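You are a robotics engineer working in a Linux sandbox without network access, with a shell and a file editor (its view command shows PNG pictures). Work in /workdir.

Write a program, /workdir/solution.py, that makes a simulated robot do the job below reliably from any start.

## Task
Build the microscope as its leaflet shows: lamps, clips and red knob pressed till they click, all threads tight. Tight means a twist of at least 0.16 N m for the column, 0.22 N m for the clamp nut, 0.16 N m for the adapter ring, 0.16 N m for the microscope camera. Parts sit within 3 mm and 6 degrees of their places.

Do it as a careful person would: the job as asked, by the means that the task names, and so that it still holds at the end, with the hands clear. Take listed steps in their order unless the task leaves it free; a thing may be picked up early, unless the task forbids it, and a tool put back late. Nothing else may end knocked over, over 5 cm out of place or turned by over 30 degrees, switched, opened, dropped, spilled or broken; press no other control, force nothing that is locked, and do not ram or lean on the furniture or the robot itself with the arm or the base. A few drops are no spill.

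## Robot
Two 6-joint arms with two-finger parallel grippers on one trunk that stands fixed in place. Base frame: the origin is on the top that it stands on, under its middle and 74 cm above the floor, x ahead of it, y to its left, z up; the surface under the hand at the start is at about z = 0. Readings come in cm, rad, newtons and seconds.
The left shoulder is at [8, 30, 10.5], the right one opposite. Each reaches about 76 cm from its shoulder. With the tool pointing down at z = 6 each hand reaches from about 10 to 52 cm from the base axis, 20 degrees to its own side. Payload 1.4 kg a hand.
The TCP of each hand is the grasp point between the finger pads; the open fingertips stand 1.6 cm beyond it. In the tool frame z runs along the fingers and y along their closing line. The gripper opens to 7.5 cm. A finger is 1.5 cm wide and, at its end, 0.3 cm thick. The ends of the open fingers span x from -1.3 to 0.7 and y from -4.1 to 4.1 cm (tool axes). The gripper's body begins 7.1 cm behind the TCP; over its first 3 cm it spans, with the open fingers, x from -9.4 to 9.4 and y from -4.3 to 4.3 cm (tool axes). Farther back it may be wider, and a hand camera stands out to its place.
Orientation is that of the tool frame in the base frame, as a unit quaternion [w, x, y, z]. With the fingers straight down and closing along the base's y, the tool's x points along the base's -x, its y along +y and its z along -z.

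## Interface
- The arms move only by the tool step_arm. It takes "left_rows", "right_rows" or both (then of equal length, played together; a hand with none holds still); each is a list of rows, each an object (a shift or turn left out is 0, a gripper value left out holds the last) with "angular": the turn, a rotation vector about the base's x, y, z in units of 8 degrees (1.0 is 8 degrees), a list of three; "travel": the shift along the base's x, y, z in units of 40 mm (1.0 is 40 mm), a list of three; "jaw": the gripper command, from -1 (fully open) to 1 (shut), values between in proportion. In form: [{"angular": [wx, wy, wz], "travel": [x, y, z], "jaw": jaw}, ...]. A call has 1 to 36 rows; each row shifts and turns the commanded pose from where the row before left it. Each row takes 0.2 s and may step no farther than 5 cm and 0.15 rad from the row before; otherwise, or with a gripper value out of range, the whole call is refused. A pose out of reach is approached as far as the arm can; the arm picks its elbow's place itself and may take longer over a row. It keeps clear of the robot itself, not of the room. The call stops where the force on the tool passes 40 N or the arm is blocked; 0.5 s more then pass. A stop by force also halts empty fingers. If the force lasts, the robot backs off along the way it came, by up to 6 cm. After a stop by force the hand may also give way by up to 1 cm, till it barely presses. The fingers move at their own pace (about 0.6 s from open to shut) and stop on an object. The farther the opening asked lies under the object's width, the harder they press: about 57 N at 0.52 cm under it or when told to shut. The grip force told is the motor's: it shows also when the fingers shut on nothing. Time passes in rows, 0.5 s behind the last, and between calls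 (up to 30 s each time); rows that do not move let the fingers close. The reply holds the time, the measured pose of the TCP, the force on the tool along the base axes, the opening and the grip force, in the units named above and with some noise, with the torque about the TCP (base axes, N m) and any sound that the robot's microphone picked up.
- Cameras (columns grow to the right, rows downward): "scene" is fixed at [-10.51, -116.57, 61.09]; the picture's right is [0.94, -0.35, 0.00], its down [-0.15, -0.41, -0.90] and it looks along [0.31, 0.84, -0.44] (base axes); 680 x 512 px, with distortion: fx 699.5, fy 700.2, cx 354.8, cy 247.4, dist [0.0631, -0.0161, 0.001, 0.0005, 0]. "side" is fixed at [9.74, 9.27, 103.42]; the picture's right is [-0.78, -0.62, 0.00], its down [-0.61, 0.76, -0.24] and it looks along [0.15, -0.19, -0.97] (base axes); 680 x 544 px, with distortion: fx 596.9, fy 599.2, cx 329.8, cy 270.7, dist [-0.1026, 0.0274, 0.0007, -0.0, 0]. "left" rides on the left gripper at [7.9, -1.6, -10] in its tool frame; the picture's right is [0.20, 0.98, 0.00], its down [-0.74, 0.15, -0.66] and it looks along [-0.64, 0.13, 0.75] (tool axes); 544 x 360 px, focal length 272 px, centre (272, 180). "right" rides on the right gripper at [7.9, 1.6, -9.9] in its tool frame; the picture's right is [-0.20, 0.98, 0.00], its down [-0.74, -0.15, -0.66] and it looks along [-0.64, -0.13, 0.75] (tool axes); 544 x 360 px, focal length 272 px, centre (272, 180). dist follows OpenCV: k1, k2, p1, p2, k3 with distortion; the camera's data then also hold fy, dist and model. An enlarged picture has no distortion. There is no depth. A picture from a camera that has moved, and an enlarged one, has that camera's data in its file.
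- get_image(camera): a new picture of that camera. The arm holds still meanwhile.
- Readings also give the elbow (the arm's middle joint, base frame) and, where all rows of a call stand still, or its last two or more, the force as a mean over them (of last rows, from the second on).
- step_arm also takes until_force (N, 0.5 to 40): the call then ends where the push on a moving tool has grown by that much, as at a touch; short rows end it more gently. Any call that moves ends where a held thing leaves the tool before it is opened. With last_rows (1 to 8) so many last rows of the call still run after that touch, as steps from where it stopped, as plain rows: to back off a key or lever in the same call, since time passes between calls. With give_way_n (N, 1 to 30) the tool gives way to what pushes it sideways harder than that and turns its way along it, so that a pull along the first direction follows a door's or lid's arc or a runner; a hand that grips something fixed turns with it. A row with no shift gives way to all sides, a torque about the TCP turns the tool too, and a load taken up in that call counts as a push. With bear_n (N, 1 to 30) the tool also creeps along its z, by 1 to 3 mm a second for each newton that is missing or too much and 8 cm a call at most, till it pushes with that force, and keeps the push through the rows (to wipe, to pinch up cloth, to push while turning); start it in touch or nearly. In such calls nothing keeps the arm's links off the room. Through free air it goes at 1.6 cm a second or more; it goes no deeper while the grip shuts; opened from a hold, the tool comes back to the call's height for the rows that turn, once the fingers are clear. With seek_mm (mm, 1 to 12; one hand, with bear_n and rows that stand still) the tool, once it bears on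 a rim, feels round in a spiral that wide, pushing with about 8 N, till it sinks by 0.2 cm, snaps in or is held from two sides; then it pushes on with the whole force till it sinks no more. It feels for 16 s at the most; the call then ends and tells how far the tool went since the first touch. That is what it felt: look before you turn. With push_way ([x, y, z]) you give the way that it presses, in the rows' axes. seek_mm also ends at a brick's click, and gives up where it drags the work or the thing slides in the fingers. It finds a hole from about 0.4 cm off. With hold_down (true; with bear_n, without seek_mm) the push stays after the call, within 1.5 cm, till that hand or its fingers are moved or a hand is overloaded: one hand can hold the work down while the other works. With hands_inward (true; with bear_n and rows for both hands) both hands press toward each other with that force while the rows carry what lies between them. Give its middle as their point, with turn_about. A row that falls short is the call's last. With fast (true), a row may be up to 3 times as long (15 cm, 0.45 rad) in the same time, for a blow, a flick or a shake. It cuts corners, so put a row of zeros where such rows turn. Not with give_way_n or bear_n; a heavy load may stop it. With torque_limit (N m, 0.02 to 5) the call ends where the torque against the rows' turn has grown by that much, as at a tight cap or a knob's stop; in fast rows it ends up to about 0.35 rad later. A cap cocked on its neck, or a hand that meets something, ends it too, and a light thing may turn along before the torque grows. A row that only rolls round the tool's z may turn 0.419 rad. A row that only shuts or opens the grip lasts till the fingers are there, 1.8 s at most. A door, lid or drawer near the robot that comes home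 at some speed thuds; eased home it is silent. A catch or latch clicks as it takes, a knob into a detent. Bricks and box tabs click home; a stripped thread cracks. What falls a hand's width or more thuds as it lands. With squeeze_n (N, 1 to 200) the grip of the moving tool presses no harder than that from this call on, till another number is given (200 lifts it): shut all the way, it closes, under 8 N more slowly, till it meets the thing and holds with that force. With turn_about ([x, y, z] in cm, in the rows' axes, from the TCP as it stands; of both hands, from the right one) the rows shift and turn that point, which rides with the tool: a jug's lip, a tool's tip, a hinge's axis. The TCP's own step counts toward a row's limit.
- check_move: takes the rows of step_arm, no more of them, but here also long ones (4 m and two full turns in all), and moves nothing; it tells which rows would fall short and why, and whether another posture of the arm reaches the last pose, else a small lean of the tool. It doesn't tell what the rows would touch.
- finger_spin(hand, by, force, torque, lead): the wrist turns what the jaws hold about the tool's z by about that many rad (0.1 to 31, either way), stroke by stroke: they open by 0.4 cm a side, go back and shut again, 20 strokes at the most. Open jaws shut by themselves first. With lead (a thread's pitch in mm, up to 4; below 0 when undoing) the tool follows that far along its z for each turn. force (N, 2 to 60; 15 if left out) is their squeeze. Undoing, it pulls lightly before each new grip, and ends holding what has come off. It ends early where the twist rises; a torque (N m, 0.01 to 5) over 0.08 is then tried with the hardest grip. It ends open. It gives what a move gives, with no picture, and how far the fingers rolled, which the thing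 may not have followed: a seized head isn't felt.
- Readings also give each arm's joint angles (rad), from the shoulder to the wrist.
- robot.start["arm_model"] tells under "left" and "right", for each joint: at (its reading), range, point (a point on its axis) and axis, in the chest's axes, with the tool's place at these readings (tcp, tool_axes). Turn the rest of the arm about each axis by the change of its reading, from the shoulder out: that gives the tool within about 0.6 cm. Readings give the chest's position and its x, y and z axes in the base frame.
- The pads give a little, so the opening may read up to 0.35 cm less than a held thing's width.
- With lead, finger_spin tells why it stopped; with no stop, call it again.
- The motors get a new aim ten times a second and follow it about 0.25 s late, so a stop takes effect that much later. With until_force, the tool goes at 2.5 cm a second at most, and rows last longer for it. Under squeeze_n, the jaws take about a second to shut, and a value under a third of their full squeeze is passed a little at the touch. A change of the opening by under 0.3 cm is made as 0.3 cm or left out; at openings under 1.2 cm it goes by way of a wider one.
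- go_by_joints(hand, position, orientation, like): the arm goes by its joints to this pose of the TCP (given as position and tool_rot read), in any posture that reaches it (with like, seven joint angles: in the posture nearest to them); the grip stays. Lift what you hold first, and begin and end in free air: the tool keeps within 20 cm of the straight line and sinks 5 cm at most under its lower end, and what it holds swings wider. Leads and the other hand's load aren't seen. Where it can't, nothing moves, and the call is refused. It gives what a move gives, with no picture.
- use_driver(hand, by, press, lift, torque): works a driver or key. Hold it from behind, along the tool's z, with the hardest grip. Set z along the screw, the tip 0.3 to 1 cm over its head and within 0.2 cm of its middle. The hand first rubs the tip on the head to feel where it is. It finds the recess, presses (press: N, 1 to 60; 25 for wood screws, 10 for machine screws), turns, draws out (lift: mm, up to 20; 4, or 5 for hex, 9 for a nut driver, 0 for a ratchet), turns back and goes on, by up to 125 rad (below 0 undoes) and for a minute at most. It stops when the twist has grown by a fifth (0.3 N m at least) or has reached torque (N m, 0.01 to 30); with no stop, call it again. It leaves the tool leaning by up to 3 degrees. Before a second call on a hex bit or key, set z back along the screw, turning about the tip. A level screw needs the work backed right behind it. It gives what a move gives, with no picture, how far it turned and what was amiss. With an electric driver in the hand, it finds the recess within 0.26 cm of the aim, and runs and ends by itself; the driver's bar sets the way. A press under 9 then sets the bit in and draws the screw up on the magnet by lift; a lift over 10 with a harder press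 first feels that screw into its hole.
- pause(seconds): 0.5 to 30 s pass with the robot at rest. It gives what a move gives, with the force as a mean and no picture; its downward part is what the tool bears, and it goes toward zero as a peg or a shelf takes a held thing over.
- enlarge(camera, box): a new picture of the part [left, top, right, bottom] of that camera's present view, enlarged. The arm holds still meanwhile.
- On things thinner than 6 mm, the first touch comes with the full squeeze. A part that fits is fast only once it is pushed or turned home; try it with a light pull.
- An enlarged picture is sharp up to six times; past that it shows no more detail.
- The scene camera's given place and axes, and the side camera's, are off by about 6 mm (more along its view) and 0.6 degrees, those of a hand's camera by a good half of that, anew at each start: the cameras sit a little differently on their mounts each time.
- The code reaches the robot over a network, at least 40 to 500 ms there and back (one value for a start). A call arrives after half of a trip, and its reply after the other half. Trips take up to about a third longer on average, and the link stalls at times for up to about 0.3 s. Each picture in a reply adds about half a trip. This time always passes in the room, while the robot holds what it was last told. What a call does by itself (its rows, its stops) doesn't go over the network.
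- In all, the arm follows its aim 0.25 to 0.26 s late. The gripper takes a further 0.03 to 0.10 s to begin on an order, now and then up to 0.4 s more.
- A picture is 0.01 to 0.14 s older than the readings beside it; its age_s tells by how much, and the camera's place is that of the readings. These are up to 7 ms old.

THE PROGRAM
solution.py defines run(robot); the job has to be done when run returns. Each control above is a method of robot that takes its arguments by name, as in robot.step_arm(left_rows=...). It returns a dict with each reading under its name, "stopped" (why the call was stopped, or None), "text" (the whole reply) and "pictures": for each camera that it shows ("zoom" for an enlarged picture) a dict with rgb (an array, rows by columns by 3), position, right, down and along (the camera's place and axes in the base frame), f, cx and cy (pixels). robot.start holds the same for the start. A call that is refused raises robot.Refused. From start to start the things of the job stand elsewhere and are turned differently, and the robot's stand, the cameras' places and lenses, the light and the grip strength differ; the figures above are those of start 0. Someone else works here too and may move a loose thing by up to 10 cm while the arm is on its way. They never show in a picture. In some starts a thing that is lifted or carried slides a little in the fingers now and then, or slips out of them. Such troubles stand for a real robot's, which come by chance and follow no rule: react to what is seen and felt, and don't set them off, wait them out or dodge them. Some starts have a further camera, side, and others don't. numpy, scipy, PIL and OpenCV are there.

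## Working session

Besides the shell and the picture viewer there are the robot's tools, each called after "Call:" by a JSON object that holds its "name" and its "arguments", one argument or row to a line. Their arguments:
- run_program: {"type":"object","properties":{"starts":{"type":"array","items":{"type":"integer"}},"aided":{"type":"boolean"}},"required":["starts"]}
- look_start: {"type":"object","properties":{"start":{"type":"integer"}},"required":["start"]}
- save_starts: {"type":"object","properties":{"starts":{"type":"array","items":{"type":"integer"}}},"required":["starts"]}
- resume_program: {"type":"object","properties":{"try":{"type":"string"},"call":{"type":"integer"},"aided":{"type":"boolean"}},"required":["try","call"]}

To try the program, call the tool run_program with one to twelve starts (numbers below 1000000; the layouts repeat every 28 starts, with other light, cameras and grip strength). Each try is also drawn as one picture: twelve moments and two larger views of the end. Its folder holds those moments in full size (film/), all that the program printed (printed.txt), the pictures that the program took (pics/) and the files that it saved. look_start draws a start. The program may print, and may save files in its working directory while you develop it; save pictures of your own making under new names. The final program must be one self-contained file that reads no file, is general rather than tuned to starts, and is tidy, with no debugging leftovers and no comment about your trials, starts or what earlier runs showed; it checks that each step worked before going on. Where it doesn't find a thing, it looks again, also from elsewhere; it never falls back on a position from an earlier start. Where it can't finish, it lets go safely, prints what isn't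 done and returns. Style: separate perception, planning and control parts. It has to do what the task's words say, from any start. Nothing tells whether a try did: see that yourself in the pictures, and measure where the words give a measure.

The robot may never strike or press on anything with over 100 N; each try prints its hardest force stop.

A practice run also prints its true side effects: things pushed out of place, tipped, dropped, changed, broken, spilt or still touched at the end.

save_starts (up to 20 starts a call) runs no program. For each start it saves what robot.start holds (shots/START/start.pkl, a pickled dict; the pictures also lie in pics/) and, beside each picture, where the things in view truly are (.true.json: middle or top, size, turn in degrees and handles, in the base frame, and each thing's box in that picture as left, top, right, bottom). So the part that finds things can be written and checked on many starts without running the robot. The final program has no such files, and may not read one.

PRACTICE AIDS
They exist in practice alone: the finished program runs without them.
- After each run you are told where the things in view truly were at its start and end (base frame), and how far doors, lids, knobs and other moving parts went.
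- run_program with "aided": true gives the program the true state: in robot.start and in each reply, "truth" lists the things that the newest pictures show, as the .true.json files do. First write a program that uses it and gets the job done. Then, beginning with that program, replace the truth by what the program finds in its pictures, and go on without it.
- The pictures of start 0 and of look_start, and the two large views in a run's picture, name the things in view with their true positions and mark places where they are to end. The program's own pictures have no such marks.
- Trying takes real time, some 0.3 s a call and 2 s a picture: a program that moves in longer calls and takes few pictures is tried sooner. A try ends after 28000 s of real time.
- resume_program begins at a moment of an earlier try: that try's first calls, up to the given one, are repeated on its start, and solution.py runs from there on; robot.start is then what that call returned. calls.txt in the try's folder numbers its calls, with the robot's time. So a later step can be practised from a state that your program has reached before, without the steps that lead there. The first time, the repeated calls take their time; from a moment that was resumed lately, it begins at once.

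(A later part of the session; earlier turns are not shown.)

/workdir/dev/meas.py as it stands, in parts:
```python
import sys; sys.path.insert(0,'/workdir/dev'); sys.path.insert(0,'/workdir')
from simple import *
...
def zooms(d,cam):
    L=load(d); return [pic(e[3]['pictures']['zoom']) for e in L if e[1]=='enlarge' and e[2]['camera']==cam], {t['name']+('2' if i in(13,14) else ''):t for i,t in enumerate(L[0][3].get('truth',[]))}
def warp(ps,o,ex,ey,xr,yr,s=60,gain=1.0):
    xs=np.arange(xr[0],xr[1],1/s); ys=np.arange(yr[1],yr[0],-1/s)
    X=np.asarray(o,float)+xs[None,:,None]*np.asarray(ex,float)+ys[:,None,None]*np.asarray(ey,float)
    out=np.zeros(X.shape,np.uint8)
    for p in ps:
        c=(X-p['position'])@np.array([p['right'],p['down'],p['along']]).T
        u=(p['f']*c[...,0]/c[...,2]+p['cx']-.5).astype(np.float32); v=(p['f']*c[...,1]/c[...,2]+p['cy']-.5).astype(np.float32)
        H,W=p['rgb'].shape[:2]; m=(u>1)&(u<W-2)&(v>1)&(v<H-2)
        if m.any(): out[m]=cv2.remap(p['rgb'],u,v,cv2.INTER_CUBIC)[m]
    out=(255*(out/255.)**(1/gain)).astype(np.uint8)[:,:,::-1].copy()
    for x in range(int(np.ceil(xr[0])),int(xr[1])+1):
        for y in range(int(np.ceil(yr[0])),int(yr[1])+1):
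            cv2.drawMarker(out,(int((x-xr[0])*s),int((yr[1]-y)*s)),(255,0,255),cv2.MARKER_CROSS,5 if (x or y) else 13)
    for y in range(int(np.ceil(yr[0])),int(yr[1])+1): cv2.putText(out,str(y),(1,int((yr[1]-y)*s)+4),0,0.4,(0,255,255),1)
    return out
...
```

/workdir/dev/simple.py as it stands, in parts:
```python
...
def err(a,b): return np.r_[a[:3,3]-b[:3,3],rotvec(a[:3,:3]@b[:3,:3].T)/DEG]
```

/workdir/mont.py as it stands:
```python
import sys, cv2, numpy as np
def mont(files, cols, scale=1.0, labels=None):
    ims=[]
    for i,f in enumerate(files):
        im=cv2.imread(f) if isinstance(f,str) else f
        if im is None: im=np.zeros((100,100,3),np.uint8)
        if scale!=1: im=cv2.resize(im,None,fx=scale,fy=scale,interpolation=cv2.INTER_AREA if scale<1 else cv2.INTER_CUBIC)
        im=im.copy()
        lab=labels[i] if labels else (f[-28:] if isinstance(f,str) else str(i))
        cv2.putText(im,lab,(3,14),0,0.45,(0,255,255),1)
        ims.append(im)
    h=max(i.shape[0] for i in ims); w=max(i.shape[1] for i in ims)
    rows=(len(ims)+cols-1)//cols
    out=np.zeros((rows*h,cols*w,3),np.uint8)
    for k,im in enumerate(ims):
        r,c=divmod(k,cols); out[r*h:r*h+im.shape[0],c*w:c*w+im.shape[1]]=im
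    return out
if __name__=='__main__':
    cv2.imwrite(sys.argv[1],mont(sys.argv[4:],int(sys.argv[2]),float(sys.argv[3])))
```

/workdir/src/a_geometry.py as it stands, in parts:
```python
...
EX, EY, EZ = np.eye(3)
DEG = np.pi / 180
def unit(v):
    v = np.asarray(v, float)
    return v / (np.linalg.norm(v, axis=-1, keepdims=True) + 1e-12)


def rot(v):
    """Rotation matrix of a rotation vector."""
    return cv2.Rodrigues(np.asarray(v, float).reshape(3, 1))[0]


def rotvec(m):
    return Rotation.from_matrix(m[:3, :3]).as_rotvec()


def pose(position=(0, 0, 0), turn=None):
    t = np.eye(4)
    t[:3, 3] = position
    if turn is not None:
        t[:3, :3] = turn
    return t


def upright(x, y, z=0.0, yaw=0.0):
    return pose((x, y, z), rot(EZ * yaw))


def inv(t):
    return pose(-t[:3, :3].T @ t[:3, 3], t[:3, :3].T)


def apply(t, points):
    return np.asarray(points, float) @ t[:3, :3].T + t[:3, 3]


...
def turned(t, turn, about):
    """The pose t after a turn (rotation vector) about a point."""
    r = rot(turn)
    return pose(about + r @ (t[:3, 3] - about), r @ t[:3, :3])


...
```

View /workdir/v/a.png

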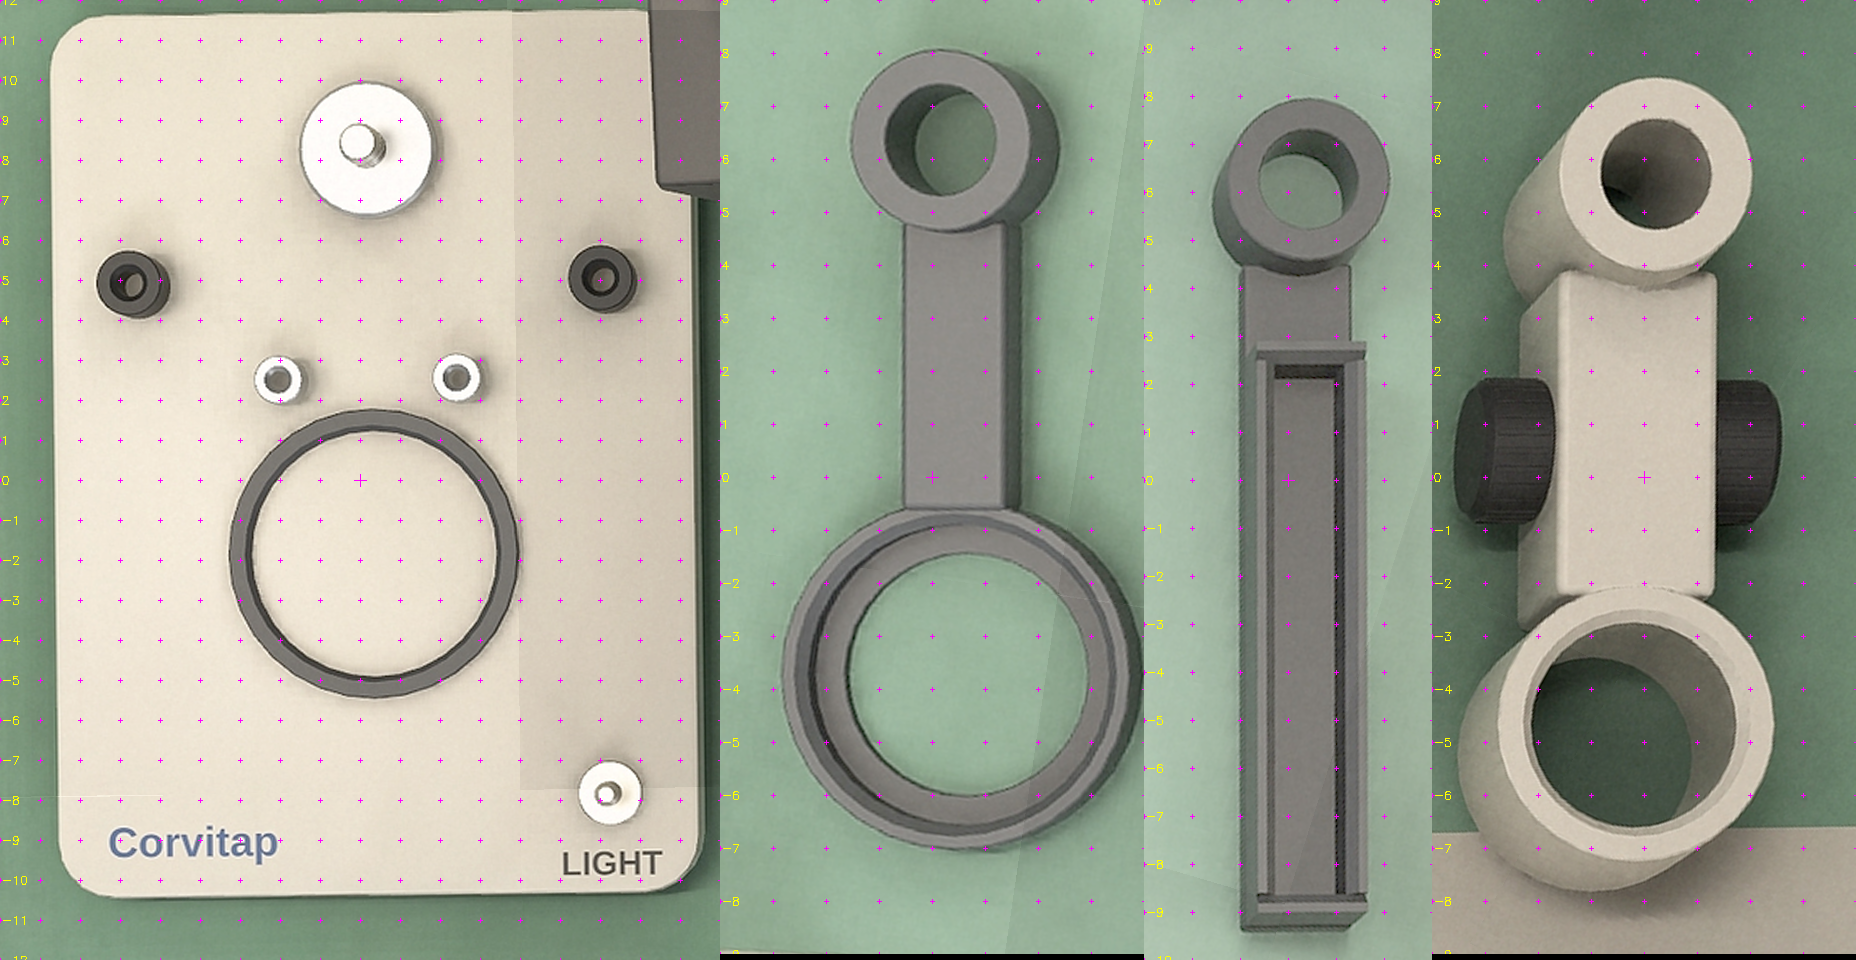

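View /workdir/v/b.png

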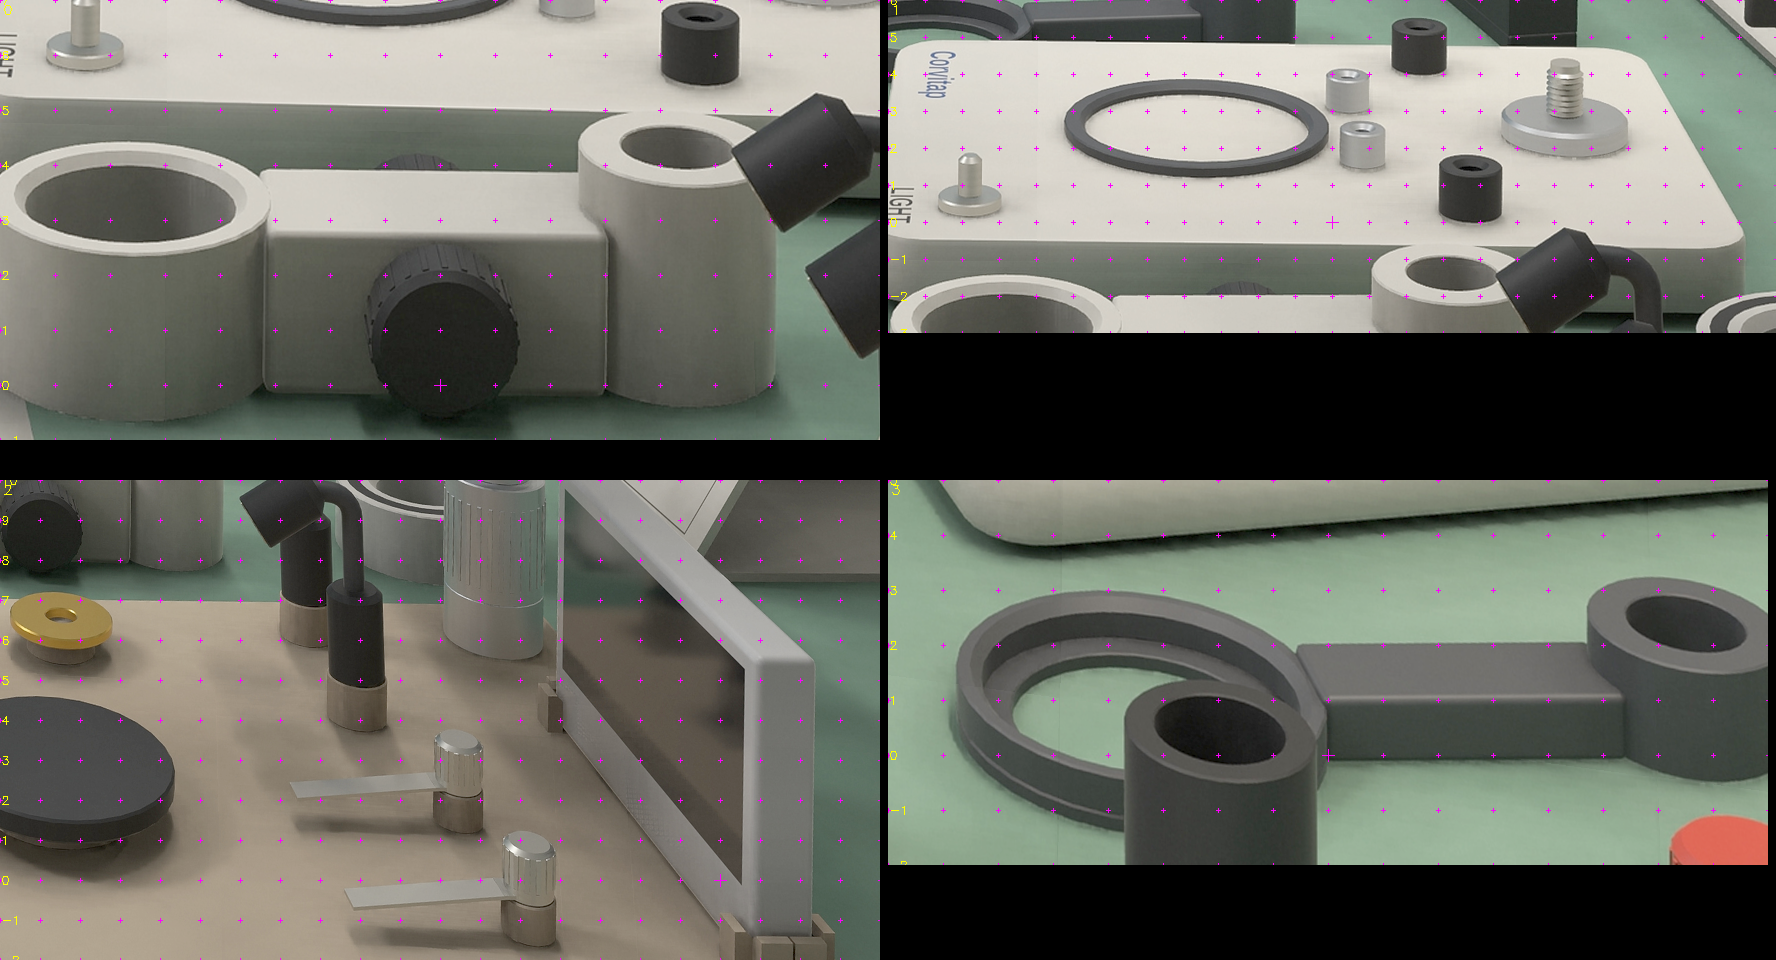

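```bash
cd /workdir; cat > src/b_solids.py <<'E'
from a_geometry import *
from scipy.spatial import ConvexHull

# =====================================================================================
# Solids: what parts and hands are made of.  Each can be hit by rays, tells its
# distance from points, and lists the edges that an eye at some place would see.
# =====================================================================================

BLACK, SLATE, WHITE, STEEL = (58, 58, 58), (78, 80, 84), (222, 217, 203), (178, 180, 178)
RED, BLUE, BRASS, WOOD = (205, 70, 55), (50, 120, 200), (200, 160, 50), (178, 152, 122)


class Lathe:
    """A turned solid.  Its profile (r, z) runs outward, up and inward again."""

    def __init__(self, profile, colour, at=(0, 0, 0), turn=None, paint=None):
        self.frame = pose(at, turn)
        self.profile = p = np.array(profile, float)
        self.start, self.step = p[:-1], np.diff(p, axis=0)
        self.normal = unit(self.step[:, ::-1] * (1, -1))
        self.colour = np.array([(paint or {}).get(i, colour) for i in range(len(p) - 1)], float)
        low, high = p[:, 1].min(), p[:, 1].max()
        self.middle = apply(self.frame, (0, 0, (low + high) / 2))
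        self.reach = np.hypot(p[:, 0].max(), (high - low) / 2)

    def hit(self, eye, rays):
        """Length along each ray to the surface, and the normal and colour there."""
        r0, z0 = self.start.T[:, :, None]
        dr, dz = self.step.T[:, :, None]
        dz = np.where(np.abs(dz) < 1e-3, 1e-3, dz)
        slope = dr / dz
        level = r0 + slope * (eye[2] - z0)
        a = rays[:, 0] ** 2 + rays[:, 1] ** 2 - (slope * rays[:, 2]) ** 2
        b = rays[:, :2] @ eye[:2] - level * slope * rays[:, 2]
        c = eye[0] ** 2 + eye[1] ** 2 - level ** 2
        with np.errstate(invalid="ignore", divide="ignore"):
            root = np.sqrt(b * b - a * c)
            t = np.stack([(-b - root) / a, (-b + root) / a])
            s = (eye[2] + t * rays[:, 2] - z0) / dz
            t = np.where((s >= 0) & (s <= 1) & (t > 0), t, np.inf).min(0)
        face, t = t.argmin(0), t.min(0)
        outward = unit((eye + np.where(np.isfinite(t), t, 0)[:, None] * rays)[:, :2])
        return t, np.c_[outward * self.normal[face, :1], self.normal[face, 1]], self.colour[face]

    def distance(self, points):
        p = np.c_[np.hypot(points[:, 0], points[:, 1]), points[:, 2]][:, None] - self.start
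        s = np.clip((p * self.step).sum(2) / (self.step ** 2).sum(1), 0, 1)
        d = np.linalg.norm(p - s[..., None] * self.step, axis=2).min(1)
        with np.errstate(invalid="ignore", divide="ignore"):
            s = p[..., 1] / self.step[:, 1]
            crossings = ((p[..., 1] > 0) != (p[..., 1] > self.step[:, 1])) & (s * self.step[:, 0] > p[..., 0])
        return np.where(crossings.sum(1) % 2 == 1, -d, d)

    def edges(self, eye, spacing):
        """Points on rims and outlines, and the edges' directions there."""
        points, tangents = [], []
        for r, z in np.unique(self.profile[self.profile[:, 0] > 0.05], axis=0):
            count = int(np.clip(2 * np.pi * r / spacing, 8, 400))
            a = (np.arange(count) + 0.5) * 2 * np.pi / count
            points.append(np.c_[r * np.cos(a), r * np.sin(a), np.full(count, z)])
            tangents.append(np.c_[-np.sin(a), np.cos(a), np.zeros(count)])
        away, bearing = np.hypot(eye[0], eye[1]), np.arctan2(eye[1], eye[0])
        for (r, z), (dr, dz), (nr, nz) in zip(self.start, self.step, self.normal):
            c = (r - nz / nr * (eye[2] - z)) / (away + 1e-9) if nr > 0.2 else 2.0
            count = int(round(np.hypot(dr, dz) / spacing))
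            if abs(c) < 1 and count:
                s = (np.arange(count) + 0.5) / count
                for a in (bearing - np.arccos(c), bearing + np.arccos(c)):
                    out = np.array([np.cos(a), np.sin(a), 0])
                    points.append(np.outer(r + s * dr, out) + np.outer(z + s * dz, EZ))
                    tangents.append(np.tile(unit(dr * out + dz * EZ), (count, 1)))
        return np.vstack(points), np.vstack(tangents)

    def skin(self, spacing):
        """Points all over the surface."""
        points = []
        for start, step in zip(self.start, self.step):
            for s in np.linspace(0, 1, 2 + int(np.hypot(*step) / spacing)):
                r, z = start + s * step
                a = np.linspace(0, 2 * np.pi, 1 + int(np.ceil(2 * np.pi * r / spacing)), endpoint=False)
                points.append(np.c_[r * np.cos(a), r * np.sin(a), np.full(len(a), z)])
        return np.vstack(points)


class Hull:
    """A convex solid with flat faces."""

    def __init__(self, corners, colour):
        self.frame = np.eye(4)
        self.corners = corners = np.array(corners, float)
        hull = ConvexHull(corners)
        self.triangles = corners[hull.simplices]
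        self.planes = np.unique(hull.equations.round(6), axis=0)
        self.colour = np.array(colour, float)
        self.middle = (corners.min(0) + corners.max(0)) / 2
        self.reach = np.linalg.norm(corners - self.middle, axis=1).max()
        normals = hull.equations[:, :3]
        self.lines = [(*corners[np.delete(hull.simplices[i], k)], normals[i], normals[j])
                      for i, beside in enumerate(hull.neighbors) for k, j in enumerate(beside)
                      if j > i and normals[i] @ normals[j] < 0.99999]

    def hit(self, eye, rays):
        slope = self.planes[:, :3] @ rays.T
        t = -(self.planes @ np.r_[eye, 1])[:, None] / np.where(np.abs(slope) < 1e-12, 1e-12, slope)
        enter = np.where(slope <= -1e-12, t, -np.inf)
        face, enter, leave = enter.argmax(0), enter.max(0), np.where(slope > -1e-12, t, np.inf).min(0)
        return (np.where((enter < leave) & (enter > 0), enter, np.inf), self.planes[face, :3],
                np.tile(self.colour, (len(rays), 1)))

    def distance(self, points):
        return (points @ self.planes[:, :3].T + self.planes[:, 3]).max(1)

    def edges(self, eye, spacing):
        points, tangents = [np.zeros((0, 3))], [np.zeros((0, 3))]
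        for a, b, first, second in self.lines:
            facing = int(first @ (eye - a) > 0) + int(second @ (eye - a) > 0)
            count = int(np.linalg.norm(b - a) / spacing + 0.7)
            if count and (facing == 1 or facing == 2 and first @ second < 0.8):
                points.append(a + np.outer((np.arange(count) + 0.5) / count, b - a))
                tangents.append(np.tile(unit(b - a), (count, 1)))
        return np.vstack(points), np.vstack(tangents)

    def skin(self, spacing):
        points = []
        for a, b, c in self.triangles:
            n = 1 + int(max(np.linalg.norm(b - a), np.linalg.norm(c - a), np.linalg.norm(c - b)) / spacing * 1.5)
            points += [a + (b - a) * i / n + (c - a) * j / n for i in range(n + 1) for j in range(n + 1 - i)]
        points = np.array(points)
        first = np.unique(np.round(points / spacing), axis=0, return_index=True)[1]
        return np.vstack([self.corners, points[first]])


def box(x, y, z, colour):
    return Hull([(a, b, c) for a in x for b in y for c in z], colour)


def slab(x, y, z, corner, colour):
    """A box with rounded upright edges."""
    arc = np.linspace(0, np.pi / 2, 5)
    return Hull([(a + sa * corner * (np.cos(t) - 1), b + sb * corner * (np.sin(t) - 1), c)
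                 for a, sa in zip(x, (-1, 1)) for b, sb in zip(y, (-1, 1)) for t in arc for c in z], colour)


def rod(radius, z, colour, at=(0, 0), bevel=0.0):
    top = [(radius, z[1] - bevel), (radius - bevel, z[1])] if bevel else [(radius, z[1])]
    return Lathe([(0, z[0]), (radius, z[0]), *top, (0, z[1])], colour, (*at, 0))


def tube(bore, radius, z, colour, at=(0, 0), bevel=0.0):
    top = [(bore + bevel, z[1]), (bore, z[1] - bevel)] if bevel else [(bore, z[1])]
    return Lathe([(bore, z[0]), (radius, z[0]), (radius, z[1]), *top, (bore, z[0])], colour, (*at, 0))


class Shape:
    """Solids that move together."""

    def __init__(self, *solids):
        self.solids = solids
        middles = np.array([s.middle for s in solids])
        reaches = np.array([s.reach for s in solids])[:, None]
        self.middle = ((middles - reaches).min(0) + (middles + reaches).max(0)) / 2
        self.reach = (np.linalg.norm(middles - self.middle, axis=1) + reaches[:, 0]).max()
        self.skins = {}

    def skin(self, spacing=0.5):
        if spacing not in self.skins:
            points = np.vstack([apply(s.frame, s.skin(spacing)) for s in self.solids])
            self.skins[spacing] = points[np.unique(np.round(points / spacing * 2), axis=0, return_index=True)[1]]
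        return self.skins[spacing]

    def distance(self, place, points, limit):
        """Least distance from the points; anything beyond the limit is told as the limit."""
        points = points[np.linalg.norm(points - apply(place, self.middle), axis=1) < self.reach + limit]
        points, least = apply(inv(place), points), limit
        for solid in self.solids if len(points) else ():
            near = points[np.linalg.norm(points - solid.middle, axis=1) < solid.reach + least]
            if len(near):
                least = min(least, solid.distance(apply(inv(solid.frame), near)).min())
        return least

    def edges(self, place, eye, spacing):
        points, tangents = [], []
        for solid in self.solids:
            p, t = solid.edges(apply(inv(place @ solid.frame), eye), spacing)
            points.append(apply(solid.frame, p))
            tangents.append(t @ solid.frame[:3, :3].T)
        return np.vstack(points), np.vstack(tangents)


def cast(things, eye, rays):
    """Follow unit rays into (shape, place) pairs: length, index of the thing hit (or -1), lit colour."""
    length, which, colour = np.full(len(rays), np.inf), np.full(len(rays), -1), np.zeros((len(rays), 3))

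    def toward(middle, reach, among):
        offset = middle - eye
        slack = offset @ offset - reach * reach
        return among if slack <= 0 else among[rays[among] @ offset > np.sqrt(slack)]

    for index, (shape, place) in enumerate(things):
        bundle = toward(apply(place, shape.middle), shape.reach, np.arange(len(rays)))
        for solid in shape.solids if len(bundle) else ():
            some = toward(apply(place, solid.middle), solid.reach, bundle)
            if len(some):
                frame = place @ solid.frame
                t, normal, paint = solid.hit(apply(inv(frame), eye), rays[some] @ frame[:3, :3])
                nearer = t < length[some]
                light = 0.62 + 0.38 * (normal[nearer] @ frame[2, :3])
                some = some[nearer]
                length[some], which[some], colour[some] = t[nearer], index, paint[nearer] * light[:, None]
    return length, which, colour
E
cat > dev/pm.py <<'E'
"""dev only: parametric models for measuring"""
import sys; sys.path.insert(0,'/workdir/src')
from b_solids import *
def base(p):
    g=lambda k,v:p.setdefault(k,v); top=g('top',1.8); cy=g('coly',7.5)
    S=[slab((-8,8),(-11,11),(0,top),g('corner',1.4),WHITE),
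       tube(g('rin',3.1),g('rout',3.6),(top,g('ringtop',2.15)),SLATE,(0,g('sty',-2.5)),g('rbev',0.12)),
       rod(g('flr',1.7),(top,g('flz',2.3)),STEEL,(0,cy),0.06), rod(g('studr',0.5),(p['flz'],g('studz',4.0)),STEEL,(0,cy),g('studb',0.12)),
       rod(g('kr',0.8),(top,g('kz',2.1)),STEEL,(g('kx',5.8),g('ky',-8.6))), rod(g('ksr',0.3),(p['kz'],g('ksz',3.3)),STEEL,(p['kx'],p['ky']),0.12)]
    for s in (-1,1):
        S+=[tube(g('lb',0.3),g('lr',0.8),(top,g('lz',3.0)),BLACK,(s*g('lx',5.8),g('ly',4.3)),g('lbev',0.15)),
            tube(g('cb',0.22),g('cr',0.6),(top,g('cz',2.7)),STEEL,(s*g('cx',2.2),g('cy',1.9)),g('cbev',0.14))]
    return Shape(*S)
E
cat > src/d_sight.py <<'E'
from b_solids import *

# =====================================================================================
# Perception, part 1: pictures, and shapes fitted to their edges.
# =====================================================================================


class View:
    """One picture and the camera's place when it was taken."""

    def __init__(self, picture, camera=None):
        self.rgb = picture["rgb"]
        self.f, self.centre = float(picture["f"]), np.array([picture["cx"], picture["cy"]]) - 0.5
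        if "dist" in picture:
            k = np.array([[self.f, 0, self.centre[0]], [0, picture["fy"], self.centre[1]], [0, 0, 1]])
            self.rgb = cv2.undistort(self.rgb, k, np.array(picture["dist"], float), None, k * [[1], [1], [1]] - np.diag([0, k[1, 1] - self.f, 0]))
        self.told = pose(picture["position"], Rotation.from_matrix(
            np.array([picture["right"], picture["down"], picture["along"]]).T).as_matrix())
        self.camera = self.told if camera is None else camera
        self.size = np.array(self.rgb.shape[1::-1])
        self.tone = cv2.GaussianBlur(np.log(self.rgb.astype(np.float32) + 25), (0, 0), 0.8)
        self.hidden_by = []

    def project(self, points):
        c = apply(inv(self.camera), points)
        return self.centre + self.f * c[..., :2] / np.maximum(c[..., 2:], 1e-3)

    def rays(self, pixels):
        return unit(np.c_[(pixels - self.centre) / self.f, np.ones(len(pixels))]) @ self.camera[:3, :3].T

    def inside(self, pixels, margin=2):
        return ((pixels > margin) & (pixels < self.size - 1 - margin)).all(-1)

    def sample(self, pixels, image=None):
        image = self.tone if image is None else image
        flat = pixels.reshape(-1, 2).astype(np.float32)
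        padded = np.vstack([flat, np.zeros((-len(flat) % 1024 or 1024, 2), np.float32)]).reshape(-1, 1024, 2)
        values = cv2.remap(image, padded, None, cv2.INTER_LINEAR, borderMode=cv2.BORDER_REPLICATE)
        return values.reshape(padded.size // 2, -1)[:len(flat)].reshape(*pixels.shape[:-1], -1)


class Outline:
    """The edges of a shape that should show in a view, with the colour step expected at each."""

    def __init__(self, view, shape, place, around=(), spacing=4.0, most=500):
        eye = view.camera[:3, 3]
        scale = max(np.linalg.norm(apply(place, shape.middle) - eye), 5.0) / view.f
        points, tangents = shape.edges(place, eye, spacing * scale)
        world = apply(place, points)
        pixels = view.project(world)
        keep = np.flatnonzero(view.inside(pixels, 4))
        keep = keep[np.linspace(0, len(keep) - 1, min(len(keep), 3 * most)).astype(int)]
        points, tangents, world, pixels = points[keep], tangents[keep], world[keep], pixels[keep]
        along = unit(view.project(world + 0.01 * tangents @ place[:3, :3].T) - pixels)
        normals = along[:, ::-1] * (1, -1)
        probes = np.vstack([pixels + k * normals for k in (0, -1.2, 1.2, -2.6, 2.6)])
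        things = [(shape, place), *around, *view.hidden_by]
        length, which, colour = (a.reshape(5, len(points), *a.shape[1:]) for a in cast(things, eye, view.rays(probes)))
        depth = np.linalg.norm(world - eye, axis=1)
        covered = (which[1:] > 0) & (length[1:] < depth - 0.15)
        seen = (length[0] > depth - 0.06 - 2 * scale) & ~covered.any(0)
        tone = np.log(colour + 25)
        step = tone[2] - tone[1]
        steady = (np.abs(tone[3] - tone[1]).max(1) < 0.12) & (np.abs(tone[4] - tone[2]).max(1) < 0.12)
        free = (which[1] < 0) | (which[2] < 0)
        own = np.where((which[1] < 0)[:, None], colour[2], colour[1])
        dark = own.max(1) < 90
        step[free] = np.where(dark[free, None], np.where(which[1, free] < 0, -0.5, 0.5)[:, None], 0)
        jump = np.abs(np.minimum(length[1], 1e3) - np.minimum(length[2], 1e3)) > 0.6 + 12 * scale
        strength = np.linalg.norm(step, axis=1)
        keep = np.flatnonzero(seen & steady & (free & (which[1] != which[2]) | (strength > 0.2) | jump & (strength > 0.1)))
        keep = keep[np.linspace(0, len(keep) - 1, min(len(keep), most)).astype(int)]
        self.view, self.points, self.normals = view, points[keep], normals[keep]
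        self.step = np.where((strength[keep] > 0.45)[:, None], unit(step[keep]), 0)

    def response(self, pixels):
        """How well the picture shows each edge at these pixels (..., edge, 2)."""
        n = self.normals
        change = self.view.sample(pixels + 0.8 * n) - self.view.sample(pixels - 0.8 * n)
        return np.where(self.step.any(1), np.maximum((change * self.step).sum(-1), 0), np.linalg.norm(change, axis=-1))

    def match(self, pixels, span):
        """For each edge the offset along its normal of the likeliest step in the picture (nan if none)."""
        offsets = np.arange(-span - 1, span + 1.01, 0.5)
        spots = pixels + offsets[:, None, None] * self.normals
        along = self.normals[:, ::-1] * (1, -1)
        change = sum(self.view.sample(spots + k * along + 0.8 * self.normals, self.view.level)
                     - self.view.sample(spots + k * along - 0.8 * self.normals, self.view.level) for k in (-1, 0, 1)) / 3
        r = np.where(self.step.any(1), np.maximum((change * self.step).sum(-1), 0), np.linalg.norm(change, axis=-1))
        peak = (r[1:-1] >= r[:-2]) & (r[1:-1] > r[2:]) & (r[1:-1] > 0.022)
        merit = np.where(peak, np.sqrt(np.minimum(r[1:-1], 0.25)) * np.exp(-0.5 * (offsets[1:-1, None] / (0.6 * span + 0.5)) ** 2), 0)
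        best, column = merit.argmax(0) + 1, np.arange(len(pixels))
        a, b, c = r[best - 1, column], r[best, column], r[best + 1, column]
        found = offsets[best] + 0.25 * (a - c) / np.minimum(a - 2 * b + c, -1e-9)
        return np.where(merit.max(0) > 0, found, np.nan)
E
sed -i 's|        self.hidden_by = \[\]|        self.level = cv2.GaussianBlur(self.rgb.astype(np.float32) / 255, (0, 0), 0.7)\n        self.hidden_by = []|' src/d_sight.py
cat > dev/fitdev.py <<'E'
import sys; sys.path.insert(0,'/workdir/dev'); sys.path.insert(0,'/workdir')
from simple import *
from d_sight import *
from mont import mont
def twist(x): return pose(x[:3],rot(x[3:]))
def shift_search(o,place,R,step=1.5):
    px=o.view.project(apply(place,o.points)); g=np.arange(-R,R+.1,step); S=np.array([(a,b) for a in g for b in g])
    sc=np.concatenate([np.minimum(o.response(px+s[:,None]),0.3).mean(1) for s in np.array_split(S,1+len(S)//500)])
    return S[sc.argmax()],sc.max()
def fit_cam(v,shape,place,spans=(12,8,5,3,2,2),sig=(1.5,4*DEG),around=(),pivot=None):
    c0=v.camera.copy(); 
    for span in spans:
        o=Outline(v,shape,place,around); W=apply(place,o.points)
        if len(W)<10: return 0,0,None
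        px=v.project(W); d=o.match(px,span); ok=np.isfinite(d); tgt=px+np.nan_to_num(d)[:,None]*o.normals
        for it in range(4):
            px=v.project(W); r=((tgt-px)*o.normals).sum(1); c=v.camera; J=[]
            for k in range(6):
                v.camera=c@twist(np.eye(6)[k]*1e-4); J.append(((v.project(W)-px)*o.normals).sum(1)/1e-4)
            J=np.array(J).T; w=ok/(1+(r/(0.3*span))**2)**2
            e=inv(c0)@c; e=np.r_[e[:3,3],rotvec(e)]; Pr=np.diag(np.repeat(1/np.array(sig)**2,3))
            x=np.linalg.solve(J.T@(J*w[:,None])+Pr,J.T@(w*r)-Pr@e); v.camera=c@twist(x)
    r=((tgt-v.project(W))*o.normals).sum(1)
    return (ok&(abs(r)<1)).mean(),np.median(abs(r[ok])),(o,W,tgt,ok,r)
def draw(v,things,around=(),scale=1,gain=1.0,spacing=4):
    im=cv2.resize((255*(v.rgb[:,:,::-1]/255.)**(1/gain)).astype(np.uint8),None,fx=scale,fy=scale,interpolation=cv2.INTER_CUBIC)
    for i,(sh,pl) in enumerate(things):
        o=Outline(v,sh,pl,[t for j,t in enumerate(things) if j!=i]+list(around),spacing=spacing,most=1500)
        if not len(o.points): continue
        px=v.project(apply(pl,o.points)); d=o.match(px,2)
        for p,e in zip(px,d): cv2.circle(im,tuple((((p+.5)*scale-.5)*16).round().astype(int).tolist()),12,(0,255,0) if abs(e)<1 else (255,0,255),-1,cv2.LINE_AA,4)
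    return im
def align(v,shape,place,R=30,around=()):
    o=Outline(v,shape,place,around,most=150)
    if len(o.points)<10: return 0
    s,sc=shift_search(o,place,R); m=v.project(apply(place,o.points)).mean(0)
    a,b=v.rays(np.array([m+s,m])); v.camera=turned(v.camera,np.cross(a,b),v.camera[:3,3]); return sc
def stitch(ps,point,size,f=None):
    """virtual picture centred on a point, out of zooms of one fixed camera"""
    p0=ps[0]; f=f or p0['f']; Rm=np.array([p0['right'],p0['down'],p0['along']]); c=Rm@(np.array(point)-p0['position'])
    w,h=(int(s*f/c[2]) for s in size); cx,cy=w/2-f*c[0]/c[2],h/2-f*c[1]/c[2]
    out=np.zeros((h,w,3),np.float32); have=np.zeros((h,w),bool); T=[]
    for p in ps:
        k=p['f']/f; Mx=np.array([[k,0,p['cx']-.5-k*(cx-.5)],[0,k,p['cy']-.5-k*(cy-.5)]])
        m=cv2.warpAffine(np.ones(p['rgb'].shape[:2],np.float32),Mx,(w,h),flags=cv2.INTER_LINEAR|cv2.WARP_INVERSE_MAP)>.999
        if m.any(): T.append((m.sum(),m,cv2.warpAffine(p['rgb'],Mx,(w,h),flags=cv2.INTER_CUBIC|cv2.WARP_INVERSE_MAP,borderMode=cv2.BORDER_REPLICATE).astype(np.float32)))
    for _,m,im in sorted(T,key=lambda t:-t[0]):
        ov=m&have; g=out[ov].mean(0)/im[ov].mean(0) if ov.sum()>100 else 1
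        out[m&~have]=(im*g)[m&~have]; have|=m
    return dict(p0,rgb=np.clip(out,0,255).astype(np.uint8),f=f,cx=cx,cy=cy)
E
cat > t1.py <<'E'
import sys,time; sys.path.insert(0,'dev')
from fitdev import *
import pm
from meas import zooms
sh=pm.base({}); L=[]
for s,cam in [(1,'side'),(6,'side'),(1,'scene'),(6,'scene'),(27,'scene')]:
    ps,T=zooms(f'runs/007_start{s}',cam); t=T['microscope base']; pl=upright(*t['centre'][:2],0,t['yaw']*DEG)
    v=View(stitch(ps,t['centre'],(29,26),ps[0]['f']*0.6)); t0=time.time(); align(v,sh,pl,40); print(fit_cam(v,sh,pl,sig=(1,1*DEG))[:2],err(v.camera,v.told),time.time()-t0)
    L.append(draw(v,[(sh,pl)],scale=600/v.size[0]))
cv2.imwrite('v/a.png',mont(L,3))
E
python3 t1.py
```

```text
(np.float64(0.812), np.float64(0.32786603715521523)) [ 0.002 -0.211  0.028  0.101 -0.002 -0.307] 0.11869621276855469
(np.float64(0.814), np.float64(0.34463640718654287)) [ 0.031  0.336  0.077  0.1    0.446 -0.582] 0.09014344215393066
(np.float64(0.694), np.float64(0.38882589172912596)) [-1.335 -0.687 -0.173  0.107 -0.135 -0.355] 0.0988006591796875
(np.float64(0.59), np.float64(0.6029253509406778)) [ 0.063  1.231 -0.125 -0.117  0.338 -0.699] 0.10156106948852539
(np.float64(0.67), np.float64(0.43654535209262124)) [ 0.561 -0.827  0.029 -0.34  -0.632 -0.086] 0.1037142276763916
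```

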